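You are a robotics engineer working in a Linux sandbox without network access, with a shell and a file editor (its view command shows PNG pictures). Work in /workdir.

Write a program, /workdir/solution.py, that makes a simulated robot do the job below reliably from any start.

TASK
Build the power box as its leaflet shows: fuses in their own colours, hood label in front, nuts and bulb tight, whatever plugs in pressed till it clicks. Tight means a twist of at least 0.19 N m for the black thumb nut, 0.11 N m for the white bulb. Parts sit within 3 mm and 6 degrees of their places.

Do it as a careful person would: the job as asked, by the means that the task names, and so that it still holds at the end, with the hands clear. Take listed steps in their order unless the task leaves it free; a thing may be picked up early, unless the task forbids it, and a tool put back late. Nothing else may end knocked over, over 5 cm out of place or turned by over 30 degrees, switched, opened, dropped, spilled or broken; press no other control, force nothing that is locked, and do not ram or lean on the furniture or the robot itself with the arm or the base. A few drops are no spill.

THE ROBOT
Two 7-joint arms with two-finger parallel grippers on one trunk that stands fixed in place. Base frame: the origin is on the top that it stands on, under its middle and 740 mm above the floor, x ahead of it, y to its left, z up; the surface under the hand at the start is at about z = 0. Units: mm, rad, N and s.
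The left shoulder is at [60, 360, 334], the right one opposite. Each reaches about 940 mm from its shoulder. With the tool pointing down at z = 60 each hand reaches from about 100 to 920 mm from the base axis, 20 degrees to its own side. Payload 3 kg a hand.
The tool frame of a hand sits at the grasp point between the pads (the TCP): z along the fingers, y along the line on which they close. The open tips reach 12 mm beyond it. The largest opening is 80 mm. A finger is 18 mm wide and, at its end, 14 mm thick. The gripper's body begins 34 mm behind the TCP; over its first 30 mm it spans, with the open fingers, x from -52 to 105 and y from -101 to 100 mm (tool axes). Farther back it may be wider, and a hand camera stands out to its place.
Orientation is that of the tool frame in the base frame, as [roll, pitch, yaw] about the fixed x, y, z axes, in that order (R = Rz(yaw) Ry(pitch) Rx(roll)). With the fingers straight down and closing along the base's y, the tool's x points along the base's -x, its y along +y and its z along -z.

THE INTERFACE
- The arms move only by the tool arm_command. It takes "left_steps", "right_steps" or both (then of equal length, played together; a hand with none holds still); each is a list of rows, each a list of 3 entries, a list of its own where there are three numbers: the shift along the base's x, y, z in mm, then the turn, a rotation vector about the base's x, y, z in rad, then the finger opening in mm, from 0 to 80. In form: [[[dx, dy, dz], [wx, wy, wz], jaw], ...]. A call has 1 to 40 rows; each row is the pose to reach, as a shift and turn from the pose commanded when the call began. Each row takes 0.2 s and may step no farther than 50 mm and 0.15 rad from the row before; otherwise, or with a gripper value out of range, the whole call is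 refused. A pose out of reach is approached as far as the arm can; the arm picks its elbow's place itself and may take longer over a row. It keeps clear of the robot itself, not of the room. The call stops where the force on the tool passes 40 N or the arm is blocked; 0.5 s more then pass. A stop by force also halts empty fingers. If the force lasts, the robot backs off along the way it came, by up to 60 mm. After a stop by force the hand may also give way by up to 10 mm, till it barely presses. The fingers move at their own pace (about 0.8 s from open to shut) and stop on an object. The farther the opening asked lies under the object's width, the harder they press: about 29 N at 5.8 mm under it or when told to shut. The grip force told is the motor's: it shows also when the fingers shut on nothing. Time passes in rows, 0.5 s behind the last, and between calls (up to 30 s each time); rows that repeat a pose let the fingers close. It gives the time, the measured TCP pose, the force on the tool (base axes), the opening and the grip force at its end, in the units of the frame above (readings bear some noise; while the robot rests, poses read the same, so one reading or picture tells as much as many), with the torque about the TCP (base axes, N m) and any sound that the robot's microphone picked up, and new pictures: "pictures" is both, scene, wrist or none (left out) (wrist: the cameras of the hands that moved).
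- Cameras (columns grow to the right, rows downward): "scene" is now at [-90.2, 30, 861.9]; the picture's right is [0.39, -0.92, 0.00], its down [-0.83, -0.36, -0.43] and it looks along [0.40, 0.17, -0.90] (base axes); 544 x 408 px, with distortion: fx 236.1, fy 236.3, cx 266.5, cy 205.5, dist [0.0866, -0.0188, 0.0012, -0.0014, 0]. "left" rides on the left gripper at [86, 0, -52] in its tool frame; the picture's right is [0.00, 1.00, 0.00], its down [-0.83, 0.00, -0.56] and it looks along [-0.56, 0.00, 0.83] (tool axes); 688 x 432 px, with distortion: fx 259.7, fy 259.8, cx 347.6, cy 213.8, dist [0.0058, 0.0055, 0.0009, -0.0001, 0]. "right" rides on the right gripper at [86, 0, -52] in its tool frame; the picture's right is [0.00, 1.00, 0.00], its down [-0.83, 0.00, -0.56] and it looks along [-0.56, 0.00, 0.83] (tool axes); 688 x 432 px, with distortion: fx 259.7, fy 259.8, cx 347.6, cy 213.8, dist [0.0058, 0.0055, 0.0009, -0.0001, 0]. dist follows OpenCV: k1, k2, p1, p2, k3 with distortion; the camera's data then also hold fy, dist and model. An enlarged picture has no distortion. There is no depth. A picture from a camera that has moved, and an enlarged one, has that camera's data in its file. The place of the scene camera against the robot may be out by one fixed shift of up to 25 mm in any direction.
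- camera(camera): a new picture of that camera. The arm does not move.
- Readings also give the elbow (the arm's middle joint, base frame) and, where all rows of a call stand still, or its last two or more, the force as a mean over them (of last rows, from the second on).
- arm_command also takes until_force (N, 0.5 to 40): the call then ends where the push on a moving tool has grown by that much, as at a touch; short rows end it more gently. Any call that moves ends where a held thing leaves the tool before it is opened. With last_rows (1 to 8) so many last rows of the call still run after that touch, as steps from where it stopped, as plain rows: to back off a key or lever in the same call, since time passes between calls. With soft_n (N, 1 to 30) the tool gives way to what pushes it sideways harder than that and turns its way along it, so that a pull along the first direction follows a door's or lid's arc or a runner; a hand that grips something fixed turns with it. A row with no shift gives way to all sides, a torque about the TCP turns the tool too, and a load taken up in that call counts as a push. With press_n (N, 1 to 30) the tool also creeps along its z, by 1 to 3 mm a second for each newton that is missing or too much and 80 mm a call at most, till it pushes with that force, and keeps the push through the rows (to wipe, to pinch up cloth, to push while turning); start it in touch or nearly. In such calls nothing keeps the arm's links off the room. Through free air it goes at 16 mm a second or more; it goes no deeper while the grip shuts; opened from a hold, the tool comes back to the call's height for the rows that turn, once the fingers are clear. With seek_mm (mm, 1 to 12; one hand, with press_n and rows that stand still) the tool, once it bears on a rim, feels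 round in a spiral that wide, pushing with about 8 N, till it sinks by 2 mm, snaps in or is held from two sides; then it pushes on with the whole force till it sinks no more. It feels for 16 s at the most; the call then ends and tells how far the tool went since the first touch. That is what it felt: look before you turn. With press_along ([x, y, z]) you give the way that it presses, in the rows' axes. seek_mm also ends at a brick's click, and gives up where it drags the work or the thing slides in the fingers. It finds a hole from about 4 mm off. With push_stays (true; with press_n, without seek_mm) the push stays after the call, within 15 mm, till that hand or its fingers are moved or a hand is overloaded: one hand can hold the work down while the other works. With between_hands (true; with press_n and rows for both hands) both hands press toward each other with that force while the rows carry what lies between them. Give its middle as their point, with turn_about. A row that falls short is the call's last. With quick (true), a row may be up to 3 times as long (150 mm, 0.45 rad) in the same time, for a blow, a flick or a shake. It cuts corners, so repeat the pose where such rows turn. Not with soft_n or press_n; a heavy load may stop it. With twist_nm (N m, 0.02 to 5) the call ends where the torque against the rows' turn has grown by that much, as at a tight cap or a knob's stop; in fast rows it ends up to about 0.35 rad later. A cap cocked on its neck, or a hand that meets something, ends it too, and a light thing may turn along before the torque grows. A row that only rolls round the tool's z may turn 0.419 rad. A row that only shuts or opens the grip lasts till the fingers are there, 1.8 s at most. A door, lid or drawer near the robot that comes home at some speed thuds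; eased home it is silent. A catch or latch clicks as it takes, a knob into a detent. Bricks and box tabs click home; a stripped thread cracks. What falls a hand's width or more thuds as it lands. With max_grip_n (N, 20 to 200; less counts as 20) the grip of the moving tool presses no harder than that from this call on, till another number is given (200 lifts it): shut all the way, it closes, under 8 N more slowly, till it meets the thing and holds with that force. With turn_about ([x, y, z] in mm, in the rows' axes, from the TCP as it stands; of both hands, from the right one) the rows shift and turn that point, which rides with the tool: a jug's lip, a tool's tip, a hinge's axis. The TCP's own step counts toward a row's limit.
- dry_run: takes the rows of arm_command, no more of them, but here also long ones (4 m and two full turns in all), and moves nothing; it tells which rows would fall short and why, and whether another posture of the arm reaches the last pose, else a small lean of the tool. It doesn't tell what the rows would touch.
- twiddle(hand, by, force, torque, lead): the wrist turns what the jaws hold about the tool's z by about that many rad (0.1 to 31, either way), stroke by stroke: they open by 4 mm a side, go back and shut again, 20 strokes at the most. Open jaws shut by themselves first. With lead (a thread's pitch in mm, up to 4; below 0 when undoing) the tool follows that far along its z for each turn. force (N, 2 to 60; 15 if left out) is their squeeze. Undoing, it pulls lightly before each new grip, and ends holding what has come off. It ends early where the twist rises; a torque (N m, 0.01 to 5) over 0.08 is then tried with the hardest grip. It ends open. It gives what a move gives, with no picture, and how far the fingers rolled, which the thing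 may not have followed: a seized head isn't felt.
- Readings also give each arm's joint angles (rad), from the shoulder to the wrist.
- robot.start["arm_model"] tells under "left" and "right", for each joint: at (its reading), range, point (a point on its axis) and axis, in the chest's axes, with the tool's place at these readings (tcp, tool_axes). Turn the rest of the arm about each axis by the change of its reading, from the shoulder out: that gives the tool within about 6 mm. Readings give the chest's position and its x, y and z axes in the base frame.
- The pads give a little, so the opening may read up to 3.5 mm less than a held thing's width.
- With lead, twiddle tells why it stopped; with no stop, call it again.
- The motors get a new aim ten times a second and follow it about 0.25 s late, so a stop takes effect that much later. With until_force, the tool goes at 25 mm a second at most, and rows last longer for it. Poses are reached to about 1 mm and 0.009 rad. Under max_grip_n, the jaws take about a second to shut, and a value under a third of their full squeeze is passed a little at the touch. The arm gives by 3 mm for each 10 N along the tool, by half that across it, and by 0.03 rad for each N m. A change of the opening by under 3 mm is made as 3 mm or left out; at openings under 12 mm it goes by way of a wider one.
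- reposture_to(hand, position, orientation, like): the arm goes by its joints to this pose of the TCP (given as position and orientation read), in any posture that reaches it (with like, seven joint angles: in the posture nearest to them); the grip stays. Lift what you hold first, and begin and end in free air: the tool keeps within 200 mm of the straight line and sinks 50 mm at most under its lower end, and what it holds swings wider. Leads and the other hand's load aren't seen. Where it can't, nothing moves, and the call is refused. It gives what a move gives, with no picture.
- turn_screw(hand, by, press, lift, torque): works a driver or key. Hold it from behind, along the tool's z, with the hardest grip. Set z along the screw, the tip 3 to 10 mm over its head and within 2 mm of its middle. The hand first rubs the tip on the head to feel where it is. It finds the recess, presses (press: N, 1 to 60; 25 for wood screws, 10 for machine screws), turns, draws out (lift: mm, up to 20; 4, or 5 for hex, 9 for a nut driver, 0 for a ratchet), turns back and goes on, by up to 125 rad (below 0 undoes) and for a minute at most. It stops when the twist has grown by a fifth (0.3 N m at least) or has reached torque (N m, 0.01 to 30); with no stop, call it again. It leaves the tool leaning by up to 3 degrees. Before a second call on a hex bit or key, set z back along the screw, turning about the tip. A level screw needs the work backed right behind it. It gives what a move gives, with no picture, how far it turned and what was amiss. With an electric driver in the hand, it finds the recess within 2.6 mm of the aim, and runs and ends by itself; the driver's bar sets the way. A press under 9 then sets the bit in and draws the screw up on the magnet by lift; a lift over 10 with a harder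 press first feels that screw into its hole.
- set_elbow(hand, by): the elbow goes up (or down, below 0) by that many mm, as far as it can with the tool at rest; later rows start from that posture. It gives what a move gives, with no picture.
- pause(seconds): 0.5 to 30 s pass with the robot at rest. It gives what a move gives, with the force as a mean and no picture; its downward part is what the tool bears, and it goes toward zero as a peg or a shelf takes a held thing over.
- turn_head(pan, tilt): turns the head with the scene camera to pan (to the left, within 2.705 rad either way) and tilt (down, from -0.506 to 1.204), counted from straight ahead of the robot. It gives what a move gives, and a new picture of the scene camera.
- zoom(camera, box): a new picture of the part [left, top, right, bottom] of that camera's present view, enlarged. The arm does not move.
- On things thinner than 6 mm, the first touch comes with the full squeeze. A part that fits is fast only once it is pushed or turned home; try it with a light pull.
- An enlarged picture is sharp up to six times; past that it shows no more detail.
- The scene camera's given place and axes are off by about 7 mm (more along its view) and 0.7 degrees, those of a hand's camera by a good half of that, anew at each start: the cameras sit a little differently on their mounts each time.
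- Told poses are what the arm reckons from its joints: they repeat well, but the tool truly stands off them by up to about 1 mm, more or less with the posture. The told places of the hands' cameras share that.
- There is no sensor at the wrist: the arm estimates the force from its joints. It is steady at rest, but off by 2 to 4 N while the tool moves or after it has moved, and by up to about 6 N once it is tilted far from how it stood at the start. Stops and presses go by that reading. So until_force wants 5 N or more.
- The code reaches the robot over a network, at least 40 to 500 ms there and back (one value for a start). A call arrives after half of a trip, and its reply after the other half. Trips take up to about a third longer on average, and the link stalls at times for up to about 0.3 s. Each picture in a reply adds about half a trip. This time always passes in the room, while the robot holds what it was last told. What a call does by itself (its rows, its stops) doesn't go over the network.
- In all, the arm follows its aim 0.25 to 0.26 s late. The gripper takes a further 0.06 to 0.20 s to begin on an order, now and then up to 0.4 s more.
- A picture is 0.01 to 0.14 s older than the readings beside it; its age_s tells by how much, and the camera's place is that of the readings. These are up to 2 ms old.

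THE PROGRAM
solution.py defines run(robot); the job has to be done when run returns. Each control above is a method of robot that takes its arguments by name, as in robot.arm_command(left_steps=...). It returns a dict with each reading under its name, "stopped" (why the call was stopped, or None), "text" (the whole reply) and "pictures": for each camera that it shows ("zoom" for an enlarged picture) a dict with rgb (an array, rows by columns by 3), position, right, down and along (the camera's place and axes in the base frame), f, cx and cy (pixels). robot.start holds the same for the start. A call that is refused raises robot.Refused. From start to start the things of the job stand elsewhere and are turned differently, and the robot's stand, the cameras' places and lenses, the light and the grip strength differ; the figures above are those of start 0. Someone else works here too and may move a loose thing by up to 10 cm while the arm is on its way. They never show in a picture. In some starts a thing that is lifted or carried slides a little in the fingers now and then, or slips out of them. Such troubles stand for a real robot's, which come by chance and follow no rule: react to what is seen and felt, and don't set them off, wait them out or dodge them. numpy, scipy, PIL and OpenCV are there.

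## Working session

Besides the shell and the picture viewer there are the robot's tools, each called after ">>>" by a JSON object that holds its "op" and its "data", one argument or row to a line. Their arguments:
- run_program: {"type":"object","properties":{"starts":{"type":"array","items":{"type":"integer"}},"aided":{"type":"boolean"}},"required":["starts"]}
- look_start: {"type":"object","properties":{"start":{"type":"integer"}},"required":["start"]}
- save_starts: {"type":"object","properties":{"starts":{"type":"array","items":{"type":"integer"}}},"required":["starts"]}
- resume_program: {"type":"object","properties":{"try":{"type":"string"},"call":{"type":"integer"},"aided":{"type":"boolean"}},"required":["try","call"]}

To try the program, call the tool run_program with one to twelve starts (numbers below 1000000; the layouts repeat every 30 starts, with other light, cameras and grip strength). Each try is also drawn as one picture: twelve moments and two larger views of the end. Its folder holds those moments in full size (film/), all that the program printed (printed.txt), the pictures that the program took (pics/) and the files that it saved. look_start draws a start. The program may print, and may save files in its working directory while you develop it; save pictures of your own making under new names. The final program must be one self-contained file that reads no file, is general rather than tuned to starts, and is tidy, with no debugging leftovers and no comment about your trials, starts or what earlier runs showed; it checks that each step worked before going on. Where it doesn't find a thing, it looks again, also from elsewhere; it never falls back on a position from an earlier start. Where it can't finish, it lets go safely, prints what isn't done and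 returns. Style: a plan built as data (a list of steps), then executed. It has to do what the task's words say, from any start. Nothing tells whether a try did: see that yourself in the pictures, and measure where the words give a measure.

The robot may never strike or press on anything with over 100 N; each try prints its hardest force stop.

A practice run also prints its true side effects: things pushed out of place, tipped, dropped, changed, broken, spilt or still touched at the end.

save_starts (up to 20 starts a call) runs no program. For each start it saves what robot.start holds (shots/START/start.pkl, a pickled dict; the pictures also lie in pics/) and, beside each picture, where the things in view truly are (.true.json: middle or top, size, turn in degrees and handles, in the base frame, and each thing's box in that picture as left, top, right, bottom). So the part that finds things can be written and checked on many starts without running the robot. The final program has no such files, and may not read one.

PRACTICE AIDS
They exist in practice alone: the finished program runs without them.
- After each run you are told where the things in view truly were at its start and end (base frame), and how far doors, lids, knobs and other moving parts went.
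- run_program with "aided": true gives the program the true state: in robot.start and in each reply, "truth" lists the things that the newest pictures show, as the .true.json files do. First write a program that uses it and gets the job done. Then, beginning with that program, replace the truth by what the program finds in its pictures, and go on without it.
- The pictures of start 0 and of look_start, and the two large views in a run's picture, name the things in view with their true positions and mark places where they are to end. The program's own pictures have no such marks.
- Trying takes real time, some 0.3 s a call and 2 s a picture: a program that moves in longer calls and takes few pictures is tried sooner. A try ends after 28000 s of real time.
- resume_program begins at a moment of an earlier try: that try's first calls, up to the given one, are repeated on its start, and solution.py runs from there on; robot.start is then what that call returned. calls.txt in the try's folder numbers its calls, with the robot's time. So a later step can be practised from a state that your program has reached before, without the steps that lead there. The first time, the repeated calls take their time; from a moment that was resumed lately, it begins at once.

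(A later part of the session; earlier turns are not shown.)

View /workdir/runs/035_start106/film.png

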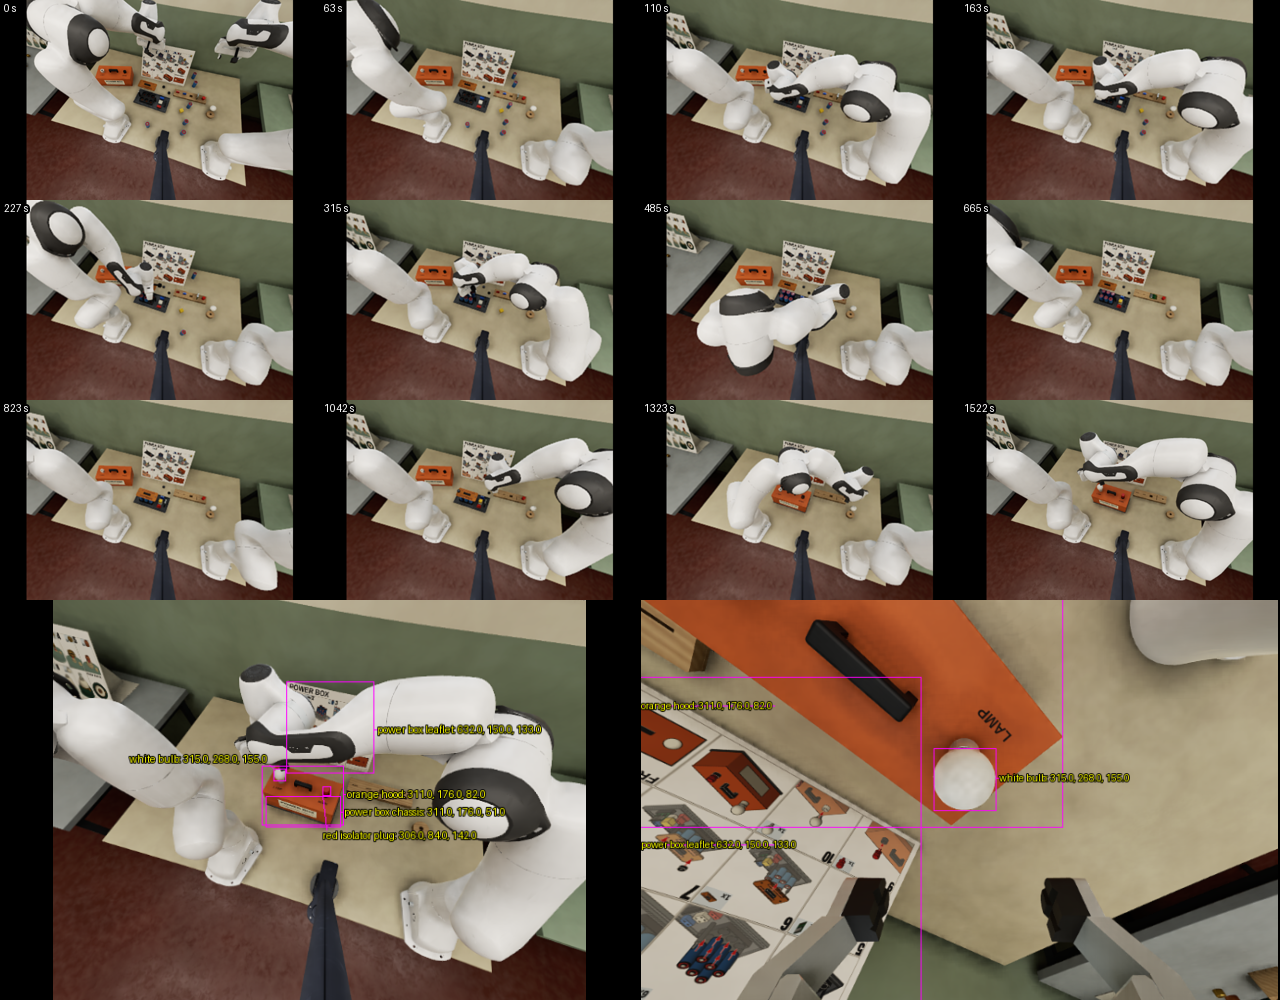

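```bash
cd /workdir; ls runs/035_start110 | grep -v -e '^s0' -e '^s1' -e state -e '^ex'; grep -n '==== done' runs/035_start110/log.txt | tail -2; awk '/==== done contact plate/{f=1} f' runs/035_start110/log.txt | cut -c1-230 | head -90
```

```text
calls.txt
film
film.png
log.txt
pics
printed.txt
s
solution.py
446:==== done charger board into its slot
502:==== done contact plate over the studs
==== done contact plate over the studs
== state 0400 call 400
-- take thumb nut [398.8  74.    0. ] [-44.5  -0.    0.1] right cost 0.0 jaw 31 [398.8  73.9  15. ] [ -29.5   -0.1 -179.9] cpu 62
401 repost r  -> t 494.8 398.7 74.0 129.9 F 0.6 -0.6 1.0 w 19.5 0.1 Tz 0.0 q 0.794 0.325 0.11 2.22 -0.058 0.599 -1.677
402 arm_co r 1x(0.0 0.0 0.0 r0.0 j31) -> t 495.8 398.7 74.0 129.8 F 0.7 -0.7 0.8 w 30.4 0.0
403 arm_co r 2x(0.1 -0.1 -64.8 r0.3 j31) -> t 496.8 399.2 73.9 65.0 F 0.3 -1.4 0.2 w 30.4 0.0
   examine right 19
   fit examine chassis 0.61 n377 [ 0.5  0.3  1.2 -0.2  0.  -0.2] 
   fit examine thumb nut 0.76 n194 [-1.  -2.   1.5  0.1  0.1  0.7] 
   search thumb nut 0.87 s0.78 bonus 0.1 [397.2  72.6   0.2] [-44.9  -1.2  -0.2] [-1.6 -1.3  0.2 -1.  -0.6 -0. ]
405 arm_co r 1x(-2.2 -1.0 0.0 r1.3 j31) -> t 498.5 396.7 73.1 64.8 F 0.5 -0.6 -0.6 w 30.4 0.1
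406 arm_co r 1x(0.3 -0.2 -27.6 r0.1 j31) -> t 499.2 397.5 72.6 37.8 F 1.5 -0.7 1.4 w 30.4 0.0
   fit reach_for thumb nut 0.76 n401 [ 0.1 -0.   0.1 -0.2  0.1  0.1] 
408 arm_co r 1x(-0.3 0.3 -0.5 r0.2 j31) -> t 500.2 396.2 73.6 36.9 F 0.7 0.4 0.5 w 30.4 0.1
409 arm_co r 1x(1.0 -0.7 0.4 r0.3 j31) -> t 501.0 398.0 72.2 37.9 F 0.5 -0.9 0.9 w 30.4 0.1
410 arm_co r 3x(-0.8 0.7 -22.6 r0.2 j31) until_force=8 -> t 502.5 396.9 72.7 14.6 F 0.9 -0.1 1.4 w 30.4 0.0
411 arm_co r 1x(0.3 0.2 0.7 r0.2 j31) -> t 503.3 396.9 72.8 15.7 F 1.1 -0.2 -0.3 w 30.4 0.1
412 arm_co r 1x(0.3 0.1 -0.4 r0.5 j31) -> t 504.1 397.1 73.3 14.5 F 1.3 -1.0 1.0 w 30.4 0.0
413 arm_co r 1x(0.0 0.0 0.0 r0.0 j0) -> t 505.1 397.3 73.3 15.0 F 1.1 -1.8 0.3 w 25.1 37.7
414 arm_co r 2x(0.0 0.0 50.0 r0.0 j0) -> t 506.1 397.7 72.8 65.1 F 0.5 -0.3 0.4 w 25.1 36.7
   fit check_hold thumb nut 0.74 0.74 0.75 n173 [-0.6 -0.9  0.6 -0.6  0.8 -0.1] 
== state 0415 call 415
-- deliver  thumb nut [397.2  71.6  50.9] [-44.5  -1.1  -1.4] cpu 63
416 arm_co r 1x(0.0 0.0 30.0 r0.0 j0) -> t 507.2 397.3 73.0 94.8 F 0.6 -0.1 0.9 w 25.1 36.7
417 repost r  -> t 509.4 233.1 238.7 154.5 F 1.3 -0.1 0.5 w 25.1 37.0 Tz -0.04 q 1.189 0.442 0.105 1.955 -0.063 0.728 -1.78
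418 arm_co r 1x(-0.9 0.6 -0.2 r0.1 j0) -> t 510.9 231.6 239.4 154.5 F 1.0 -1.5 1.0 w 25.1 36.5
   fit check_hold thumb nut 0.72 0.75 0.75 n170 [-0.1 -0.2  0.2 -0.1  0.  -0. ] 
   fit check_host chassis 0.61 0.61 n588 [-0.8 -0.5 -1.1  0.1  0.1  0.1] 
421 arm_co r 1x(-0.2 -0.5 -1.2 r0.4 j0) -> t 512.5 230.9 239.1 152.7 F 1.7 -1.3 1.4 w 25.1 36.9
422 arm_co r 4x(0.5 -0.2 -33.9 r0.5 j0) until_force=8 -> t 514.5 231.4 239.3 118.8 F 0.1 -1.8 1.3 w 25.1 36.1
   fit enter chassis 0.72 n8 [ 0.   0.2 -0.   0.   0.  -0. ] 
424 arm_co r 1x(-0.0 -0.2 -0.5 r0.1 j0) -> t 515.4 231.7 239.2 119.0 F 0.2 -2.2 1.2 w 25.1 37.1
425 arm_co r 1x(-0.3 -0.1 -0.7 r0.1 j0) -> t 516.2 231.6 239.3 117.9 F -0.3 -2.6 1.3 w 25.1 37.5
426 arm_co r 4x(-0.2 -0.2 -16.6 r0.1 j0) until_force=6 -> t 517.6 231.7 239.3 108.6 F 0.8 -0.6 1.7 w 25.1 36.8 touch
427 arm_co r 2x(-0.3 -0.2 -7.3 r0.1 j0) until_force=6 -> t 518.6 231.7 239.3 108.6 F 0.9 0.3 0.7 w 25.1 37.1 touch
428 arm_co r 1x(0.0 0.0 0.0 r0.0 j32) -> t 519.6 230.8 238.3 109.4 F 0.1 -1.0 0.9 w 32.0 0.1
429 arm_co r 1x(0.0 0.0 40.0 r0.0 j32) -> t 520.4 230.8 239.0 148.1 F 1.2 -0.4 0.3 w 32.0 0.1
   fit inspect chassis 0.83 n26 [-0.3  0.5 -0.   0.   0.  -0.1] 
   fit inspect thumb nut 0.72 0.74 n200 [-0.2 -0.2  0.3 -0.7 -0.3 -0. ] 
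== state 0430 call 430
-- screw  thumb nut [231.2 238.5  94.9] [-17.2  -0.2  -0.3] cpu 64
431 repost r  -> t 521.7 230.8 238.4 159.9 F 0.5 -1.5 0.5 w 32.0 0.0 Tz -0.12 q 1.169 0.442 0.129 1.932 -0.077 0.777 -1.759
432 arm_co r 1x(0.4 0.2 -0.0 r0.2 j32) -> t 522.5 231.9 239.1 159.9 F 1.1 -1.8 -0.1 w 32.0 0.2
433 arm_co r 1x(-0.7 -0.5 0.0 r0.3 j32) -> t 523.3 230.8 238.5 159.7 F 0.9 -0.5 0.1 w 32.0 0.0
434 arm_co r 1x(0.4 0.1 0.2 r0.4 j32) -> t 524.1 230.9 238.4 159.9 F 1.1 -1.7 0.0 w 32.0 0.2
   fit reach_for thumb nut 0.74 n200 [ 0.6 -0.2 -0.  -0.4 -0.1 -0.1] 
436 arm_co r 1x(0.9 0.0 0.0 r0.2 j32) -> t 525.0 232.3 238.3 160.1 F 0.4 -1.5 -0.7 w 32.0 0.0
437 arm_co r 1x(-0.5 0.1 -28.3 r0.5 j32) -> t 525.8 231.4 238.6 132.3 F 1.4 -2.4 0.5 w 32.0 0.0
   fit reach_for thumb nut 0.76 n401 [-0.3 -0.1 -0.3 -0.7 -0.2  0.3] 
439 arm_co r 1x(0.1 -0.2 -0.8 r1.0 j32) -> t 526.8 232.0 238.1 130.8 F 1.4 -1.1 1.1 w 32.0 0.1
440 arm_co r 1x(-0.5 0.3 0.7 r0.6 j32) -> t 527.6 231.5 239.0 131.8 F 1.9 -2.2 0.3 w 32.0 0.1
441 arm_co r 3x(-0.0 -0.6 -22.3 r0.4 j32) until_force=8 -> t 529.1 231.2 237.9 109.3 F 1.3 -1.0 0.7 w 32.0 0.0
442 arm_co r 1x(0.3 0.5 0.2 r0.2 j32) -> t 529.9 231.3 237.9 109.5 F 1.2 -0.8 1.0 w 32.0 0.0
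443 arm_co r 1x(0.2 0.5 -0.0 r0.2 j32) -> t 530.7 231.9 239.1 109.6 F 0.2 -1.9 1.0 w 32.0 0.0
444 twiddl r by=15.7 force=12 torque=0.32 lead=0.5 -> t 584.1 232.4 239.8 107.2 F 0.0 -1.1 0.4 w 40.3 0.0 fingers rolled: 15.708 strokes: 6 Tz -0.08 q 1.281 0.55 0.014 1.899 -0.04 0.733 1.356
   fit screw thumb nut 0.74 n200 [ 0.3  1.8 -2.8 -0.   0.4 -0. ] 
446 arm_co r 1x(-0.5 -0.1 -0.5 r2.9 j40) -> t 585.0 231.9 239.4 106.8 F 1.4 -0.8 0.6 w 40.3 0.0
447 twiddl r by=15.7 force=12 torque=0.32 lead=0.5 -> t 645.8 232.8 239.3 105.1 F 0.3 -0.7 0.4 w 39.9 0.2 fingers rolled: 15.708 strokes: 6 Tz -0.02 q 1.244 0.538 0.045 1.943 -0.012 0.651 1.342
   fit screw thumb nut 0.70 n200 [-0.2 -0.  -2.3 -0.1  0.2  0. ] 
449 arm_co r 1x(-1.1 0.4 -0.8 r0.6 j40) -> t 646.7 231.5 240.0 103.8 F -0.6 -0.8 1.3 w 39.9 0.0
450 arm_co r 1x(0.2 -0.3 0.5 r0.3 j40) -> t 647.5 231.8 239.0 105.2 F 0.3 -1.0 0.7 w 39.9 0.1
451 twiddl r by=6.85 force=12 torque=0.32 lead=0.5 -> t 676.0 232.0 240.1 103.8 F 0.0 -0.6 0.9 w 39.3 0.1 fingers rolled: 6.859 strokes: 3 Tz -0.01 q 1.367 0.545 -0.077 1.934 0.059 0.661 1.874
   fit screw thumb nut 0.72 n200 [ 0.5 -0.  -1.1  0.5  0.8  0.1] 
453 arm_co r 1x(0.0 -0.4 -0.5 r0.6 j39) -> t 677.0 231.2 239.0 103.6 F 0.3 -1.5 -0.5 w 39.3 0.0
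454 arm_co r 1x(0.8 0.7 -0.3 r0.3 j39) -> t 677.8 232.5 240.1 103.4 F 0.2 -1.5 1.0 w 39.3 0.0
455 twiddl r by=6.28 force=12 torque=0.32 lead=0.5 -> t 721.2 233.1 241.0 106.1 F 0.5 -1.2 -0.1 w 39.3 0.1 fingers rolled: 6.283 strokes: 5 Tz -0.02 q 1.082 0.555 0.215 1.922 -0.176 0.686 0.983
   fit screw thumb nut 0.78 n197 [-0.6  0.3 -0.4  0.2 -0.3  0.1] 
457 arm_co r 1x(-1.6 -1.0 -3.3 r0.5 j39) -> t 722.1 231.3 239.4 102.9 F 0.5 -0.5 1.0 w 39.3 0.0
458 arm_co r 1x(0.2 0.6 -0.1 r0.1 j39) -> t 722.9 231.2 240.1 102.6 F 0.6 -0.9 0.1 w 39.3 0.1
459 twiddl r by=6.28 force=12 torque=0.32 lead=0.5 -> t 763.3 231.5 238.8 106.3 F 0.8 -0.7 1.2 w 40.3 0.0 fingers rolled: 6.283 strokes: 4 Tz -0.1 q 0.881 0.585 0.426 1.932 -0.349 0.693 0.056
   fit screw thumb nut 0.74 n200 [-1.5 -0.7  0.3 -0.  -0.4  0. ] 
461 arm_co r 1x(-1.5 0.5 -3.2 r0.1 j40) -> t 764.3 229.5 239.0 103.2 F 0.3 -1.9 0.4 w 40.3 0.0
462 arm_co r 1x(0.5 0.3 -0.1 r0.1 j40) -> t 765.1 229.6 239.2 103.5 F 0.4 -0.9 -0.5 w 40.3 0.2
463 twiddl r by=6.28 force=12 torque=0.32 lead=0.5 -> t 808.5 230.4 240.3 106.6 F 1.4 -1.0 0.6 w 40.3 0.2 fingers rolled: 6.283 strokes: 7 Tz -0.11 q 1.265 0.539 0.03 1.93 -0.026 0.675 1.958
   fit screw thumb nut 0.76 n200 [ 1.   0.3  0.5  0.4  0.8 -0. ] 
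465 arm_co r 1x(0.5 -0.6 -3.0 r0.6 j40) -> t 809.5 231.5 239.8 103.8 F 2.0 -0.9 -0.1 w 40.3 0.1
466 arm_co r 1x(-0.6 -0.1 -0.2 r0.2 j40) -> t 810.2 230.9 239.4 103.9 F 0.5 -0.7 -1.2 w 40.3 0.0
467 twiddl r by=6.28 force=12 torque=0.32 lead=0.5 -> t 853.0 231.4 239.7 105.9 F 1.0 -0.9 -0.3 w 39.3 0.1 fingers rolled: 6.283 strokes: 5 Tz -0.05 q 1.07 0.553 0.229 1.93 -0.175 0.681 1.004
   fit screw thumb nut 0.77 n197 [-0.5  0.1 -0.4 -0.2 -0.2 -0. ] 
469 arm_co r 1x(-1.0 0.0 -2.6 r0.3 j39) -> t 853.9 230.3 239.4 103.9 F 1.0 -0.6 0.1 w 39.3 0.0
470 arm_co r 1x(0.1 0.3 -0.6 r0.3 j39) -> t 854.7 230.1 240.1 102.9 F 1.7 -1.5 0.8 w 39.3 0.1
471 twiddl r by=6.28 force=12 torque=0.32 lead=0.5 -> t 885.9 231.1 239.7 103.9 F 0.8 -0.7 0.3 w 39.3 0.1 fingers rolled: 6.283 strokes: 3 Tz -0.08 q 1.087 0.553 0.213 1.934 -0.182 0.668 1.007
   fit screw thumb nut 0.70 n197 [-0.  -0.   0.   0.1  0.1 -0. ] 
473 arm_co r 1x(-0.7 0.0 -0.6 r0.5 j39) -> t 886.8 230.7 240.6 103.9 F 1.3 -1.1 0.3 w 39.3 0.0
474 arm_co r 1x(-0.3 -0.9 -0.6 r0.4 j39) -> t 887.6 230.0 238.9 102.8 F 1.1 -0.3 0.5 w 39.3 0.0
475 arm_co r 2x(0.0 0.0 50.0 r0.0 j39) -> t 888.6 230.4 239.1 153.1 F -0.3 -1.0 -0.7 w 39.3 0.0
!! SETBACK the thumb nut didn't get tight
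== state 0475 call 475
-- screw  thumb nut [230.3 239.8  88.3] [-17.    0.8  -0.8] cpu 65
476 repost r  -> t 889.8 230.9 240.1 153.6 F 0.5 -0.3 0.4 w 39.3 0.1 Tz -0.01 q 1.197 0.459 0.099 1.92 -0.038 0.778 1.084
```

```bash
cd /workdir && for r in 106 107 110; do echo $r; ls -l --time-style=+%H:%M:%S runs/035_start$r/state_* | awk '{print $6,$7}' | sed 's/runs.*state_//; s/.pkl//' | awk 'NR%4==1' | tr '\n' ' '; ls -l --time-style=+%H:%M:%S runs/035_start$r/log.txt | awk '{print $6}'; done; grep -h -E 'twiddl|fit screw' runs/035_start10[67]/log.txt | cut -c1-220 | sed 's/ q .*//'
```

```text
106
12:40:22 0034 12:42:03 0109 12:44:17 0179 12:45:57 0229 12:47:50 0285 12:49:46 0345 12:51:52 0396 12:54:34 0474 12:57:04 0543 12:59:09 0612 13:06:55 0684 13:16:02 0760 13:17:51 0824 13:22:18
107
12:40:19 0034 12:41:32 0088 12:42:27 0141 12:44:45 0208 12:47:01 0278 12:49:11 0344 12:50:58 0404 13:00:50 0477 13:08:51 0555 13:12:01 0628 13:16:55
110
12:40:20 0034 12:41:42 0091 12:43:07 0147 12:45:47 0216 12:47:51 0277 12:49:47 0338 12:52:09 0415 13:27:37 0566 13:40:11 0692 13:48:24 0791 13:54:39 0892 14:00:15 0991 14:03:04
658 twiddl r by=15.7 force=12 torque=0.32 lead=0.5 -> t 925.1 316.6 288.3 106.1 F 0.1 -1.2 -0.1 w 39.8 0.1 fingers rolled: 15.708 strokes: 7 Tz 0.0
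   fit screw thumb nut 0.70 n200 [-0.1 -0.3 -2.1 -0.   0.4  0.1] 
662 twiddl r by=15.7 force=12 torque=0.32 lead=0.5 -> t 990.0 316.8 288.1 103.1 F 1.1 -1.6 -0.1 w 38.9 0.1 fingers rolled: 15.708 strokes: 7 Tz -0.1
   fit screw thumb nut 0.68 n200 [-0.1 -0.1 -2.6 -0.1  0.3  0.1] 
666 twiddl r by=15.6 force=12 torque=0.32 lead=0.5 -> t 1038.0 317.0 288.4 103.2 F 0.5 -2.1 0.3 w 38.7 0.1 fingers rolled: 6.737 strokes: 6 stopped: the twist at the wrist rose to the torque asked for Tz -0.13
   fit screw thumb nut 0.72 n200 [ 0.5  0.1 -1.   0.1 -0.1  0. ] 
710 twiddl r by=15.7 force=12 torque=0.32 lead=0.5 -> t 1127.8 309.4 144.9 107.0 F 1.8 -1.3 -0.1 w 38.9 0.1 fingers rolled: 15.708 strokes: 6 Tz -0.25
   fit screw thumb nut 0.70 n200 [ 0.6  0.8 -2.9 -0.4  0.3  0. ] 
714 twiddl r by=15.7 force=12 torque=0.32 lead=0.5 -> t 1191.7 309.5 144.7 103.1 F 0.4 -2.6 -0.9 w 38.9 0.1 fingers rolled: 15.708 strokes: 6 Tz 0.16
   fit screw thumb nut 0.65 n200 [-0.5  0.4 -2.3 -0.1 -0.5  0. ] 
718 twiddl r by=11.3 force=12 torque=0.32 lead=0.5 -> t 1252.8 309.4 143.2 103.4 F 0.3 -1.3 -1.1 w 38.9 0.1 fingers rolled: 10.001 strokes: 6 stopped: the twist at the wrist rose to the torque asked for Tz -0.23
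   fit screw thumb nut 0.71 n200 [-0.8 -1.  -0.9  0.7  0.3 -0. ] 
853 twiddl r by=6.28 force=12 torque=0.2 lead=0.5 -> t 1439.5 315.3 267.8 173.1 F -0.4 -2.6 -0.6 w 66.2 0.0 fingers rolled: 6.283 strokes: 4 Tz 0.07
   fit screw bulb 0.69 n185 [ 0.1 -0.3 -2.5  0.2 -0.  -0.1] 
857 twiddl r by=6.28 force=12 torque=0.2 lead=0.5 -> t 1471.6 315.3 267.6 171.5 F 0.4 -1.3 -1.2 w 65.2 0.1 fingers rolled: 6.283 strokes: 4 Tz -0.05
   fit screw bulb 0.70 n185 [-0.1  0.  -2.8 -0.1 -0.1 -0. ] 
861 twiddl r by=6.28 force=12 torque=0.2 lead=0.5 -> t 1504.1 315.4 267.8 168.4 F 0.3 -1.2 -0.8 w 65.3 0.0 fingers rolled: 6.283 strokes: 4 Tz 0.08
   fit screw bulb 0.77 n161 [ 0.  -0.  -3.  -0.   0.1 -0.1] 
865 twiddl r by=6.28 force=12 torque=0.2 lead=0.5 -> t 1519.6 315.7 268.3 167.5 F 0.2 -1.6 0.3 w 65.2 0.1 fingers rolled: 0.035 strokes: 2 stopped: the twist at the wrist rose to the torque asked for Tz 0.04
   fit screw bulb 0.71 n162 [ 0.2  0.3 -0.  -0.1  0.2 -0. ] 
430 twiddl r by=15.7 force=12 torque=0.32 lead=0.5 -> t 546.9 312.3 317.8 109.8 F -0.4 1.0 1.0 w 39.8 0.1 fingers rolled: 15.708 strokes: 6 Tz -0.05
   fit screw thumb nut 0.71 n200 [-1.5  1.4 -4.9 -0.1  0.2  0.1] 
434 twiddl r by=15.7 force=12 torque=0.32 lead=0.5 -> t 610.2 311.5 317.5 104.7 F -0.4 0.9 2.0 w 38.9 0.1 fingers rolled: 15.708 strokes: 6 Tz -0.04
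   fit screw thumb nut 0.73 n200 [-0.5 -0.2 -2.1 -0.2  0.2 -0. ] 
437 twiddl r by=8.32 force=12 torque=0.32 lead=0.5 -> t 650.9 311.7 317.6 103.0 F -0.8 0.2 0.9 w 39.3 0.1 fingers rolled: 8.325 strokes: 4 Tz 0.06
   fit screw thumb nut 0.66 n197 [-0.7 -0.2 -1.2 -0.2 -0.1  0. ] 
439 twiddl r by=6.28 force=12 torque=0.32 lead=0.5 -> t 695.9 311.7 318.2 103.9 F 0.4 1.1 1.4 w 40.0 0.0 fingers rolled: 6.283 strokes: 6 Tz 0.08
   fit screw thumb nut 0.66 n197 [ 0.9 -0.7  0.4  0.3  0.7 -0. ] 
443 twiddl r by=6.28 force=12 torque=0.32 lead=0.5 -> t 719.0 312.0 318.3 104.2 F -0.3 0.1 0.6 w 39.1 0.0 fingers rolled: 6.283 strokes: 3 Tz -0.06
   fit screw thumb nut 0.68 n197 [-1.1  0.3  0.2 -0.2 -0.2  0. ] 
447 twiddl r by=6.28 force=12 torque=0.32 lead=0.5 -> t 748.1 311.8 317.7 103.2 F -0.9 0.7 1.5 w 38.6 0.0 fingers rolled: 2.566 strokes: 4 stopped: the twist at the wrist rose to the torque asked for Tz -0.05
   fit screw thumb nut 0.68 n200 [ 0.  -0.1 -0.5 -0.3 -0.3 -0. ] 
490 twiddl r by=15.7 force=12 torque=0.32 lead=0.5 -> t 846.4 314.4 173.9 109.4 F -1.4 2.6 1.5 w 39.8 0.0 fingers rolled: 15.708 strokes: 7 Tz -0.04
   fit screw thumb nut 0.73 n200 [-0.3 -0.2 -2.2  0.1 -0.5  0. ] 
494 twiddl r by=15.7 force=12 torque=0.32 lead=0.5 -> t 910.2 314.6 174.1 105.9 F -0.4 0.1 1.9 w 38.9 0.1 fingers rolled: 15.708 strokes: 7 Tz 0.09
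   fit screw thumb nut 0.72 n200 [-0.2 -0.  -2.6  0.1 -0.2  0. ] 
497 twiddl r by=15.7 force=12 torque=0.32 lead=0.5 -> t 974.8 313.8 173.2 103.7 F 0.8 1.5 0.8 w 38.6 0.2 fingers rolled: 8.273 strokes: 8 stopped: the twist at the wrist rose to the torque asked for Tz 0.07
   fit screw thumb nut 0.67 n197 [ 1.1 -0.6 -1.3 -0.   0.1  0. ] 
665 twiddl r by=6.28 force=12 torque=0.2 lead=0.5 -> t 1213.8 311.9 297.0 174.8 F -0.3 1.1 1.2 w 66.5 0.1 fingers rolled: 6.283 strokes: 4 Tz 0.01
   fit screw bulb 0.71 n185 [ 0.1  0.4 -3.1 -0.2  0.   0. ] 
669 twiddl r by=6.28 force=12 torque=0.2 lead=0.5 -> t 1246.5 311.6 297.5 172.4 F 0.2 1.2 1.5 w 65.3 0.1 fingers rolled: 6.283 strokes: 4 Tz -0.09
   fit screw bulb 0.73 n186 [ 0.1 -0.2 -3.   0.2 -0.  -0. ] 
673 twiddl r by=6.28 force=12 torque=0.2 lead=0.5 -> t 1278.8 311.9 297.5 168.1 F 0.6 1.9 1.9 w 66.5 0.0 fingers rolled: 6.283 strokes: 4 Tz -0.28
   fit screw bulb 0.78 n164 [ 0.1  0.2 -2.5 -0.2  0.  -0. ] 
677 twiddl r by=6.28 force=12 torque=0.2 lead=0.5 -> t 1294.7 311.8 297.5 167.7 F 0.2 0.9 2.2 w 65.3 0.1 fingers rolled: 0.035 strokes: 2 stopped: the twist at the wrist rose to the torque asked for Tz 0.06
   fit screw bulb 0.81 n164 [-0.1  0.2 -0.1 -0.1  0.   0. ] 
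```

```bash
cd /workdir && awk '/== state 0475/{f=1} f' runs/035_start110/log.txt | grep -v -E 'arm_co r [12]x\([-0-9. ]*r[0-9.]* j[0-9]*\) ->' | sed 's/ q .*//' | cut -c1-200 | awk 'NR>55 && NR<150'
```

```text
   fit screw thumb nut 0.75 n197 [-0.6  1.7 -0.5 -0.8  0.2 -0. ] 
588 twiddl r by=6.28 force=12 torque=0.32 lead=0.5 -> t 1634.6 228.1 240.5 104.4 F 1.2 -1.5 -1.0 w 38.9 0.1 fingers rolled: 6.283 strokes: 3 Tz -0.02
   fit screw thumb nut 0.76 n200 [ 0.1  0.3  0.  -0.2  0.4 -0.1] 
592 twiddl r by=6.28 force=12 torque=0.32 lead=0.5 -> t 1680.0 227.3 239.9 104.9 F 1.8 -1.2 0.1 w 38.9 0.0 fingers rolled: 6.283 strokes: 5 Tz 0.02
   fit screw thumb nut 0.74 n197 [ 0.1  0.2 -0.1  0.3 -0.3  0. ] 
595 twiddl r by=6.28 force=12 torque=0.32 lead=0.5 -> t 1731.3 228.0 239.8 105.6 F 1.8 -1.8 -0.6 w 38.6 0.0 fingers rolled: 4.224 strokes: 6 stopped: the twist at the wrist rose to the torque asked fo
   fit screw thumb nut 0.74 n197 [-0.9 -1.4  0.6  0.1  0.1  0. ] 
   fit inspect chassis 0.63 n12 [-0.1  1.8  0.   0.1 -0.   0.1] 
   fit inspect thumb nut 0.69 0.78 n197 [ 1.8 -3.3  1.6  1.   1.1 -0. ] 
!! SETBACK the thumb nut doesn't sit as it should
== state 0598 call 598
-- take thumb nut [227.8 237.8  90.3] [-17.1   0.9   0. ] right cost 0.5 jaw 31 [228.  237.8 105.3] [  87.9   -0.2 -179.1] cpu 69
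599 repost r  -> t 1737.1 228.0 237.6 155.0 F 1.9 -1.1 -1.3 w 38.6 0.1 Tz 0.01
   examine right 19
   fit examine chassis 0.73 n703 [-1.2 -1.3  0.3 -0.3 -0.4  1.1] 
   search thumb nut 0.01 s0.00 bonus 0.08 [235.7 287.9   0. ] [-29.5   0.    0. ] [  7.9  50.  -90.3  -0.3  -0.9   0. ]
!! SETBACK the thumb nut isn't where it was
== state 0602 call 602
-- relocate thumb nut [227.8 237.8  90.3] [-17.1   0.9   0. ] cpu 69
603 repost r  -> t 1745.5 256.7 273.5 191.9 F 3.1 -0.2 -1.4 w 30.4 0.0 Tz -0.23
   search thumb nut 0.01 s0.32 bonus 0.08 [210.8 242.9   0. ] [150.5   0.    0. ] 
609 repost r  -> t 1749.8 361.9 242.9 181.9 F 3.2 -0.3 -1.5 w 30.4 0.1 Tz 0.02
   search thumb nut 0.25 s0.50 bonus 0.08 [344.5 180.6  -0.2] [46.3  0.2  0.4] 
615 repost r  -> t 1754.8 456.1 261.1 502.9 F 1.3 0.3 -0.4 w 30.4 0.0 Tz 0.04
   search thumb nut 0.30 s0.25 bonus 0.08 [651.5 854.2   0.1] [130.8   0.    0.1] 
626 repost r  -> t 1762.4 199.2 35.3 313.0 F 3.2 -0.1 -0.7 w 30.4 0.0 Tz -0.28
   search thumb nut 0.22 s0.43 bonus 0.08 [328.5  88.4   0. ] [-177.7   -0.    -0.1] 
632 repost r  -> t 1767.8 465.7 -285.9 503.1 F 1.8 -1.3 0.0 w 30.4 0.2 Tz -0.11
   search thumb nut 0.37 s0.44 bonus 0.0 [196.5 342.9  12.3] [ 1.9 -0.  89.9] 
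-- take thumb nut [442.3  68.1   1.5] [162.6  -0.1  -0.2] right cost 0.0 jaw 31 [442.3  68.1  16.5] [  27.6   -0.1 -179.8] cpu 81
643 repost r  -> t 1777.2 442.3 68.3 66.2 F 2.8 -1.2 -1.3 w 30.4 0.0 Tz 0.01
   examine right 18
   fit examine chassis 0.59 n158 [ 1.4 -0.2  1.1  0.  -0.1  0.2] 
   search thumb nut 0.86 s0.75 bonus 0.1 [442.4  68.4   0.1] [162.   -0.4  -1.3] [ 1.3  0.9  0.1  1.1 -0.1 -0. ]
   fit reach_for thumb nut 0.73 n398 [ 0.3  0.   0.3 -0.  -0.4 -0.1] 
651 arm_co r 3x(0.5 -0.4 -22.1 r0.0 j31) until_force=8 -> t 1783.7 442.5 68.0 15.5 F 2.5 -1.5 0.7 w 30.4 0.1
   fit check_hold thumb nut 0.74 0.71 0.75 n168 [ 0.6 -1.1  0.5 -0.6  0.1  0. ] 
== state 0654 call 654
-- deliver  thumb nut [443.2  66.9  50.7] [162.5   0.   -0.8] cpu 82
656 repost r  -> t 1788.7 227.0 238.1 154.4 F 0.6 -2.6 -1.2 w 24.4 37.3 Tz -0.03
   fit check_hold thumb nut 0.42 0.70 0.70 n173 [-1.   0.5 -0.3  0.3  0.8  0. ] 
   fit check_host chassis 0.64 0.64 n765 [-0.9  0.7 -0.6 -0.5  0.2 -0.2] 
661 arm_co r 4x(0.1 0.2 -34.4 r0.5 j0) until_force=8 -> t 1792.9 227.9 238.5 118.6 F 0.5 -1.5 -1.6 w 24.4 36.9
   fit enter chassis 0.60 n77 [-0.2  0.4 -0.1 -0.  -0.  -0.1] 
665 arm_co r 4x(0.2 -0.2 -17.4 r0.5 j0) until_force=6 -> t 1795.6 227.5 239.5 118.5 F 1.2 -2.0 -0.3 w 24.4 37.5 touch
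   fit check_hold thumb nut 0.67 0.69 0.69 n176 [ 0.1 -0.1  0.2  0.  -0.1 -0. ] 
668 arm_co r 1x(0.2 -0.1 -4.7 r0.5 j0) until_force=8 -> t 1797.4 227.4 239.5 118.3 F 2.2 -1.8 -0.8 w 24.4 37.0
   fit enter chassis 0.68 n99 [-0.1  0.1  0.1 -0.  -0.   0. ] 
670 arm_co r 4x(-0.0 -0.3 -17.2 r0.5 j0) until_force=6 -> t 1798.6 227.4 239.5 118.1 F 1.0 -2.3 0.8 w 24.4 36.7 touch
671 arm_co r 5x(0.0 0.0 0.0 r0.0 j0) press_n=10 seek_mm=3 -> t 1815.6 224.5 239.4 118.1 F 2.6 -2.0 4.6 w 24.4 36.8 the right tool went since the first touch: [-2.9, -0.1, -0.1]
   fit check_hold thumb nut 0.66 0.69 0.70 n178 [-0.1 -0.1  0.1 -0.1  0.1  0. ] 
675 arm_co r 1x(3.2 -0.3 -5.0 r0.6 j0) until_force=8 -> t 1818.2 228.1 238.9 118.3 F 1.5 -1.0 -0.4 w 24.4 36.7
   fit enter chassis 0.60 n84 [ 0.1 -0.2  0.1 -0.  -0.  -0.1] 
679 arm_co r 4x(1.0 -0.1 -17.4 r0.5 j0) until_force=6 -> t 1821.0 227.6 239.3 118.2 F 0.9 -0.2 -0.8 w 24.4 37.4 touch
680 arm_co r 5x(0.0 0.0 0.0 r0.0 j0) press_n=10 seek_mm=5 -> t 1838.1 232.8 236.9 118.0 F 3.4 1.8 5.3 w 24.4 37.0 the right tool went since the first touch: [5.0, -3.1, -0.2]
   fit check_hold thumb nut 0.63 0.65 0.65 n176 [ 0.1  0.  -0.1  0.   0.  -0. ] 
-- put_aside   cpu 83
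-- set_down right cost 0.0 jaw 30 [439.2  99.6  14.7] [ 60.    0.1 179.8] cpu 83
685 repost r  -> t 1843.3 438.9 99.7 164.2 F 1.5 -1.2 -1.0 w 24.4 36.8 Tz -0.1
686 arm_co r 3x(0.3 -0.1 -99.5 r0.1 j0) -> t 1844.5 439.4 99.3 64.4 F 0.6 -0.9 -0.8 w 24.4 36.7
   fit check_hold thumb nut 0.67 0.71 0.80 n175 [ 0.4 -0.1  0.7  1.3 -0.9 -0.1] 
688 arm_co r 18x(-0.5 0.5 -53.4 r1.5 j0) until_force=6 -> t 1849.1 439.7 100.6 15.2 F 1.6 -1.0 -0.5 w 24.4 36.6 touch
689 arm_co r 2x(-0.8 -0.8 -4.2 r0.4 j0) until_force=6 -> t 1850.3 439.4 100.1 15.2 F 0.8 -1.9 -0.2 w 24.4 37.2 touch
   fit set_down thumb nut 0.76 n200 [-0.4 -0.2  0.7  0.1 -1.8 -0.1] 
!! SETBACK the thumb nut didn't go in
== state 0692 call 692
-- take thumb nut [440.4 100.2   0.7] [-165.1    1.8    0.4] right cost 0.0 jaw 31 [439.9 100.1  15.7] [-101.2    0.5 -178.2] cpu 84
693 repost r  -> t 1857.8 440.6 100.3 65.3 F 1.2 -2.2 -1.2 w 30.4 0.0 Tz -0.06
   examine right 18
   fit examine chassis 0.00 n0 [0. 0. 0. 0. 0. 0.] FAILED
   search thumb nut 0.83 s0.67 bonus 0.1 [438.7 100.7   0. ] [-165.7    1.7    0.5] [-1.8  0.   0.  -0.2  0.1 -0. ]
   fit reach_for thumb nut 0.70 n395 [ 0.1 -0.1  0.2 -0.1  0.1  0. ] 
701 arm_co r 3x(-1.0 0.5 -21.9 r0.1 j31) until_force=8 -> t 1864.0 438.5 100.9 15.5 F 0.9 -1.5 -0.7 w 30.4 0.1
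   fit check_hold thumb nut 0.76 0.77 0.77 n172 [-1.1  0.2  0.4 -0.7  1.5 -0. ] 
== state 0704 call 704
-- deliver  thumb nut [436.9 100.   50.6] [-165.1   -0.1    0.9] cpu 85
705 repost r  -> t 1869.7 227.6 239.2 153.4 F 2.0 -0.8 -1.2 w 25.1 36.9 Tz 0.02
   fit check_hold thumb nut 0.62 0.71 0.71 n193 [-0.1 -0.8 -0.3  0.4  0.2 -0.1] 
   fit check_host chassis 0.61 0.61 n1032 [ 0.3  1.  -0.9  0.7  0.8  0.1] 
710 arm_co r 4x(-0.3 0.4 -34.4 r0.4 j0) until_force=8 -> t 1873.9 229.0 240.2 120.0 F 1.1 -2.1 -0.8 w 25.1 37.0
   fit enter chassis 0.61 n63 [ 0.5  0.5  0.1  0.  -0.   0.1] 
714 arm_co r 4x(-0.2 0.7 -17.0 r0.2 j0) until_force=6 -> t 1876.7 229.6 241.4 118.4 F 0.1 -0.7 -0.1 w 25.1 37.1 touch
715 arm_co r 4x(-0.5 -0.7 -15.9 r0.2 j0) until_force=6 -> t 1877.8 229.7 241.2 118.4 F 1.7 -2.0 -0.2 w 25.1 36.8 touch
   fit check_hold thumb nut 0.68 0.69 0.69 n197 [ 0.  -0.1  0.1 -0.  -0.  -0. ] 
718 arm_co r 1x(-0.5 -0.2 -3.6 r0.2 j0) until_force=8 -> t 1879.6 228.5 240.6 119.9 F 1.6 -1.8 -0.6 w 25.1 37.1
   fit enter chassis 0.60 n62 [-0.1 -0.1 -0.   0.  -0.   0.1] 
722 arm_co r 4x(0.3 0.1 -16.8 r0.3 j0) until_force=6 -> t 1882.4 229.1 240.3 118.4 F 0.9 -1.6 -1.7 w 25.1 37.3 touch
723 arm_co r 5x(0.0 0.0 0.0 r0.0 j0) press_n=10 seek_mm=3 -> t 1899.6 225.8 240.6 118.3 F 2.0 -4.7 8.9 w 25.1 36.8 the right tool went since the first touch: [-3.2, 0.0, 0.0]
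   fit check_hold thumb nut 0.68 0.67 0.69 n197 [ 0.1  0.   0.1  0.1 -0.1 -0. ] 
726 arm_co r 1x(3.7 0.1 -0.2 r0.4 j0) until_force=8 -> t 1901.4 228.8 240.9 119.5 F 0.8 -2.5 -1.5 w 25.1 36.8
   fit enter chassis 0.60 n63 [-0.  0.  0. -0. -0.  0.] 
728 arm_co r 4x(-0.1 -0.2 -17.3 r0.3 j0) until_force=6 -> t 1902.6 228.8 240.9 118.3 F 0.3 -2.7 -0.5 w 25.1 37.4 touch
729 arm_co r 5x(0.0 0.0 0.0 r0.0 j0) press_n=10 seek_mm=5 -> t 1919.8 233.9 238.6 118.2 F 2.1 1.6 5.9 w 25.1 37.0 the right tool went since the first touch: [5.0, -2.8, -0.1]
   fit check_hold thumb nut 0.69 0.66 0.69 n197 [-0.1 -0.  -0.1  0.  -0.  -0. ] 
```

```bash
cd /workdir && grep -h -E 'twiddl' runs/03[34]_*/log.txt | cut -c1-220 | sed 's/ q .*//; s/ F .* w / w /' ; for r in 034_start80 034_start77; do ls -l --time-style=+%H:%M:%S runs/$r/state_* | awk '{print $6,$7}' | sed 's/runs.*state_//; s/.pkl//' | awk 'NR%5==1' | tr '\n' ' '; echo; done
cat > solution.py <<'E'
import numpy as np, time
def run(robot):
    def nut(r):
        t=[t for t in r.get('truth',[]) if 'nut' in t['name'] and (t.get('middle') or t.get('centre'))[2]>60] if isinstance(r.get('truth'),list) else r.get('truth')
        return t
    def mv(w,jaw,n=1,hold=0,pic=False,**k):
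        rows=[[[0,0,0],[0,0,-w*(i+1)/n],jaw] for i in range(n)]; rows+=[rows[-1]]*hold
        r=robot.arm_command(right_steps=rows,**k,**({'pictures':'wrist'} if pic else {}))
        y=''
        if pic:
            try: y=[(t.get('turn',t.get('yaw')),t.get('middle')) for t in nut(r)]
            except Exception as e: y=str(r.get('truth'))[:600]
        print('%.2f j%d'%(w,jaw),'yaw %.1f'%np.degrees(r['right_orientation'][2]),'z',r['right_position'][2],'T',r['right_wrist_torque'][2],'F',r['right_contact_force'],'g',r['right_grip_force'],'q7',r['right_joint angles'][6],y,r['stopped'] or '',r.get('heard') or '')
        return r
    r=mv(0,39,pic=True); print([t for t in r['truth'] if 'nut' in str(t)][:1])
    mv(-2.5,39,n=8); mv(0.1,39); mv(0.1,39); mv(0,0,pic=True)
    for i in range(16): mv(0.04,0,pic=i%2==1)
    for i in range(3): mv(0.2,0,pic=True)
    mv(0,39,pic=True); mv(-0.1,39); mv(-0.1,39); mv(0,0)
    for i in range(10): mv(-0.03,0,pic=i%2==1)
    mv(0,39,pic=True)
E
(top -b -d 60 -n 30 -w 120 | grep -A12 '^top' --line-buffered | grep -v -E '^(Tasks|MiB Swap|$)' > /tmp/top.txt &)
```

```text
652 twiddl r by=15.7 force=12 torque=0.27 lead=0.5 -> t 1061.8 316.7 189.7 105.9 w 39.8 0.0 fingers rolled: 15.708 strokes: 7 Tz -0.22
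656 twiddl r by=15.7 force=12 torque=0.27 lead=0.5 -> t 1126.7 316.8 190.0 101.2 w 38.9 0.1 fingers rolled: 15.708 strokes: 7 Tz -0.06
660 twiddl r by=15.1 force=12 torque=0.27 lead=0.5 -> t 1166.5 316.9 189.6 101.0 w 38.9 0.1 fingers rolled: 6.65 strokes: 5 stopped: the twist at the wrist rose to the torque asked for Tz 0.08
930 twiddl l by=15.7 force=12 torque=0.27 lead=0.5 -> t 1546.1 311.0 46.2 106.9 w 39.8 0.1 fingers rolled: 15.708 strokes: 7 Tz 0.04
934 twiddl l by=15.7 force=12 torque=0.27 lead=0.5 -> t 1611.2 311.1 46.3 104.1 w 38.9 0.1 fingers rolled: 15.708 strokes: 7 Tz -0.15
937 twiddl l by=15.7 force=12 torque=0.27 lead=0.5 -> t 1649.5 311.3 46.7 102.4 w 38.9 0.0 fingers rolled: 6.37 strokes: 5 stopped: the twist at the wrist rose to the torque asked for Tz 0.11
1064 twiddl r by=6.28 force=12 torque=0.17 lead=0.5 -> t 1869.6 315.8 169.7 174.4 w 65.3 0.0 fingers rolled: 6.283 strokes: 3 Tz -0.21
1067 twiddl r by=6.28 force=12 torque=0.17 lead=0.5 -> t 1901.1 315.8 169.5 170.8 w 65.3 0.1 fingers rolled: 6.283 strokes: 3 Tz -0.16
1070 twiddl r by=6.28 force=12 torque=0.17 lead=0.5 -> t 1932.4 315.6 169.6 168.2 w 65.3 0.1 fingers rolled: 6.283 strokes: 3 Tz -0.06
1074 twiddl r by=6.28 force=12 torque=0.17 lead=0.5 -> t 1949.2 316.1 169.7 167.6 w 65.3 0.0 fingers rolled: 0.209 strokes: 2 stopped: the twist at the wrist rose to the torque asked for Tz -0.14
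545 twiddl r by=15.7 force=12 torque=0.32 lead=0.5 -> t 757.0 233.1 239.5 106.2 w 39.4 0.1 fingers rolled: 15.708 strokes: 6 Tz 0.13
549 twiddl r by=15.7 force=12 torque=0.32 lead=0.5 -> t 819.0 232.5 239.3 103.8 w 39.4 0.0 fingers rolled: 15.708 strokes: 6 Tz 0.02
551 twiddl r by=14 force=12 torque=0.32 lead=0.5 -> t 865.9 232.3 239.7 104.5 w 39.7 0.1 fingers rolled: 7.418 strokes: 5 stopped: the twist at the wrist rose to the torque asked for Tz 0.08
596 twiddl r by=15.7 force=12 torque=0.32 lead=0.5 -> t 966.9 264.3 98.8 106.6 w 38.7 0.1 fingers rolled: 15.708 strokes: 7 Tz 0.09
599 twiddl r by=15.7 force=12 torque=0.32 lead=0.5 -> t 1032.7 264.6 98.5 103.2 w 38.9 0.1 fingers rolled: 15.708 strokes: 7 Tz 0.17
603 twiddl r by=12 force=12 torque=0.32 lead=0.5 -> t 1071.8 264.5 99.3 102.4 w 38.9 0.0 fingers rolled: 6.528 strokes: 5 stopped: the twist at the wrist rose to the torque asked for Tz 0.14
11:47:06 0034 11:49:19 0112 11:53:24 0197 11:55:28 0267 11:58:14 0359 11:59:55 0417 12:02:21 0504 12:06:37 0583 12:12:51 0674 12:13:36 0693 12:14:46 0703 12:16:06 0715 12:17:35 0732 12:18:57 0747 
11:46:59 0034 11:49:13 0112 11:52:49 0184 11:55:36 0274 11:57:24 0327 12:00:08 0403 12:01:19 0416 12:04:02 0492 
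```

>>> {"op": "resume_program", "data": {
  "try": "runs/035_start110",
  "call": 450,
  "aided": true
}}

```text
start 110: the program ran to its end; ended at 684 s after 39 calls; force stops 0; side effects: none; picture: runs/036_start110/film.png
truly, at the start (base frame, mm): power box chassis middle [258.0, 131.0, 51.0], turned -77.0 degrees; large blue cell middle [162.0, -142.0, 34.0], turned 136.0 degrees; large blue cell middle [344.0, -189.0, 34.0], turned -87.0 degrees; large blue cell middle [97.0, 47.0, 34.0], turned 79.0 degrees; large blue cell middle [328.0, -64.0, 34.0], turned -88.0 degrees; large blue cell middle [544.0, -186.0, 34.0], turned 22.0 degrees; large blue cell middle [272.0, -175.0, 34.0], turned -74.0 degrees; contact plate middle [427.0, 239.0, 9.0], turned -94.0 degrees; red fuse middle [445.0, -20.0, 25.0], turned -90.0 degrees; blue fuse middle [445.0, -80.0, 25.0], turned -90.0 degrees; yellow relay middle [516.0, 29.0, 20.0], turned 106.0 degrees; charger board middle [445.0, -189.0, 34.0], turned -90.0 degrees; black thumb nut middle [399.0, 74.0, 8.0], turned -107.0 degrees; black thumb nut middle [443.0, 70.0, 8.0], turned 0.0 degrees; orange hood middle [314.0, 535.0, 68.0], turned 52.0 degrees; red isolator plug middle [462.0, -306.0, 21.0], turned -105.0 degrees
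truly, at the end (base frame, mm): power box chassis middle [257.0, 131.0, 51.0], turned -77.0 degrees; large blue cell middle [232.0, 125.0, 48.0], turned -97.0 degrees; large blue cell middle [223.0, 163.0, 48.0], turned 19.0 degrees; large blue cell middle [274.0, 175.0, 48.0], turned 108.0 degrees; contact plate middle [249.0, 170.0, 91.0], turned -77.0 degrees; red fuse middle [234.0, 44.0, 35.0], turned 103.0 degrees; yellow relay middle [275.0, 55.0, 38.0], turned -77.0 degrees; charger board middle [284.0, 15.0, 43.0], turned 103.0 degrees; black thumb nut middle [232.0, 240.0, 96.0], turned -146.0 degrees; orange hood middle [314.0, 535.0, 68.0], turned 52.0 degrees; white bulb middle [243.0, -354.0, 33.0], turned -94.0 degrees; power box leaflet middle [651.0, 117.0, 133.0], turned -89.0 degrees; wooden fuse holder middle [445.0, -130.0, 10.0], turned -90.0 degrees
03 F [0.0, -1.5, 0.3] g 37.1 q7 -0.56 [(-100.0, None)]  
0.04 j0 yaw -62.1 z 104.6 T 0.03 F [1.1, -1.3, 0.2] g 36.9 q7 -0.527   
0.04 j0 yaw -64.5 z 104.6 T -0.06 F [0.5, -0.9, 0.2] g 36.9 q7 -0.49 [(-105.0, None)]  
0.04 j0 yaw -67.0 z 104.6 T -0.13 F [0.6, -0.2, 0.6] g 36.3 q7 -0.45   
0.04 j0 yaw -69.1 z 104.6 T -0.12 F [0.7, -1.0, 0.4] g 37.2 q7 -0.417 [(-109.0, None)]  
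0.04 j0 yaw -71.4 z 104.6 T -0.08 F [1.0, -0.5, 0.4] g 36.6 q7 -0.38   
0.04 j0 yaw -73.7 z 104.5 T 0.01 F [0.1, -1.8, -0.1] g 37.2 q7 -0.346 [(-114.0, None)]  
0.04 j0 yaw -76.1 z 104.5 T -0.03 F [1.2, -0.6, 0.7] g 36.8 q7 -0.309   
0.04 j0 yaw -78.1 z 104.5 T 0.01 F [1.2, -0.7, -0.2] g 37.2 q7 -0.276 [(-118.0, None)]  
0.04 j0 yaw -80.7 z 104.5 T 0.06 F [-0.9, -1.8, 1.8] g 37.3 q7 -0.236   
0.04 j0 yaw -83.0 z 104.5 T -0.02 F [-0.5, -1.3, 0.6] g 37.0 q7 -0.199 [(-123.0, None)]  
0.04 j0 yaw -85.2 z 104.5 T -0.01 F [-0.3, -1.3, 0.6] g 37.2 q7 -0.164   
0.04 j0 yaw -87.6 z 104.5 T -0.02 F [1.1, -0.8, 0.6] g 37.5 q7 -0.127 [(-128.0, None)]  
0.20 j0 yaw -98.9 z 104.5 T 0.02 F [0.3, -0.7, 0.0] g 37.0 q7 0.049 [(-139.0, None)]  
0.20 j0 yaw -110.4 z 104.4 T 0.02 F [0.2, -0.9, 0.3] g 36.8 q7 0.23 [(-151.0, None)]  
0.20 j0 yaw -122.2 z 104.4 T -0.06 F [0.6, 0.9, -2.6] g 36.7 q7 0.415 [(-162.0, None)]  
0.00 j39 yaw -122.1 z 104.2 T -0.04 F [-1.0, -0.8, 1.3] g 0.0 q7 0.414 [(-162.0, None)]  
-0.10 j39 yaw -116.1 z 104.7 T -0.03 F [0.0, -1.4, 0.2] g 0.0 q7 0.321   
-0.10 j39 yaw -110.3 z 104.6 T -0.03 F [-0.3, -1.5, 0.5] g 0.1 q7 0.23   
0.00 j0 yaw -110.3 z 104.6 T -0.02 F [-0.1, -1.5, 0.5] g 37.7 q7 0.23   
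-0.03 j0 yaw -109.0 z 104.6 T -0.03 F [0.9, -1.1, 0.3] g 36.8 q7 0.209   
-0.03 j0 yaw -106.8 z 104.6 T 0.07 F [0.7, -0.9, 0.0] g 37.1 q7 0.176 [(-159.0, None)]  
-0.03 j0 yaw -105.3 z 104.6 T -0.03 F [0.4, 0.3, 0.1] g 36.7 q7 0.152   
-0.03 j0 yaw -103.8 z 104.6 T 0.03 F [0.5, -0.5, 1.1] g 36.9 q7 0.129 [(-156.0, None)]  
-0.03 j0 yaw -102.0 z 104.6 T 0.03 F [1.0, -0.8, 0.8] g 37.0 q7 0.101   
-0.03 j0 yaw -100.1 z 104.6 T 0.11 F [0.5, -0.8, 0.7] g 36.9 q7 0.072 [(-152.0, None)]  
-0.03 j0 yaw -98.6 z 104.6 T 0.12 F [0.1, -1.0, 1.0] g 37.4 q7 0.049   
-0.03 j0 yaw -96.8 z 104.6 T 0.13 F [-0.5, -1.0, 0.5] g 36.4 q7 0.019 [(-149.0, None)]  
-0.03 j0 yaw -94.9 z 104.6 T 0.07 F [0.0, -0.9, -0.1] g 37.3 q7 -0.009   
-0.03 j0 yaw -93.4 z 104.6 T 0.08 F [0.4, -2.3, 0.2] g 36.4 q7 -0.033 [(-146.0, None)]  
0.00 j39 yaw -93.4 z 104.6 T 0.05 F [0.4, -2.3, 0.0] g 0.1 q7 -0.033 [(-146.0, None)]
```

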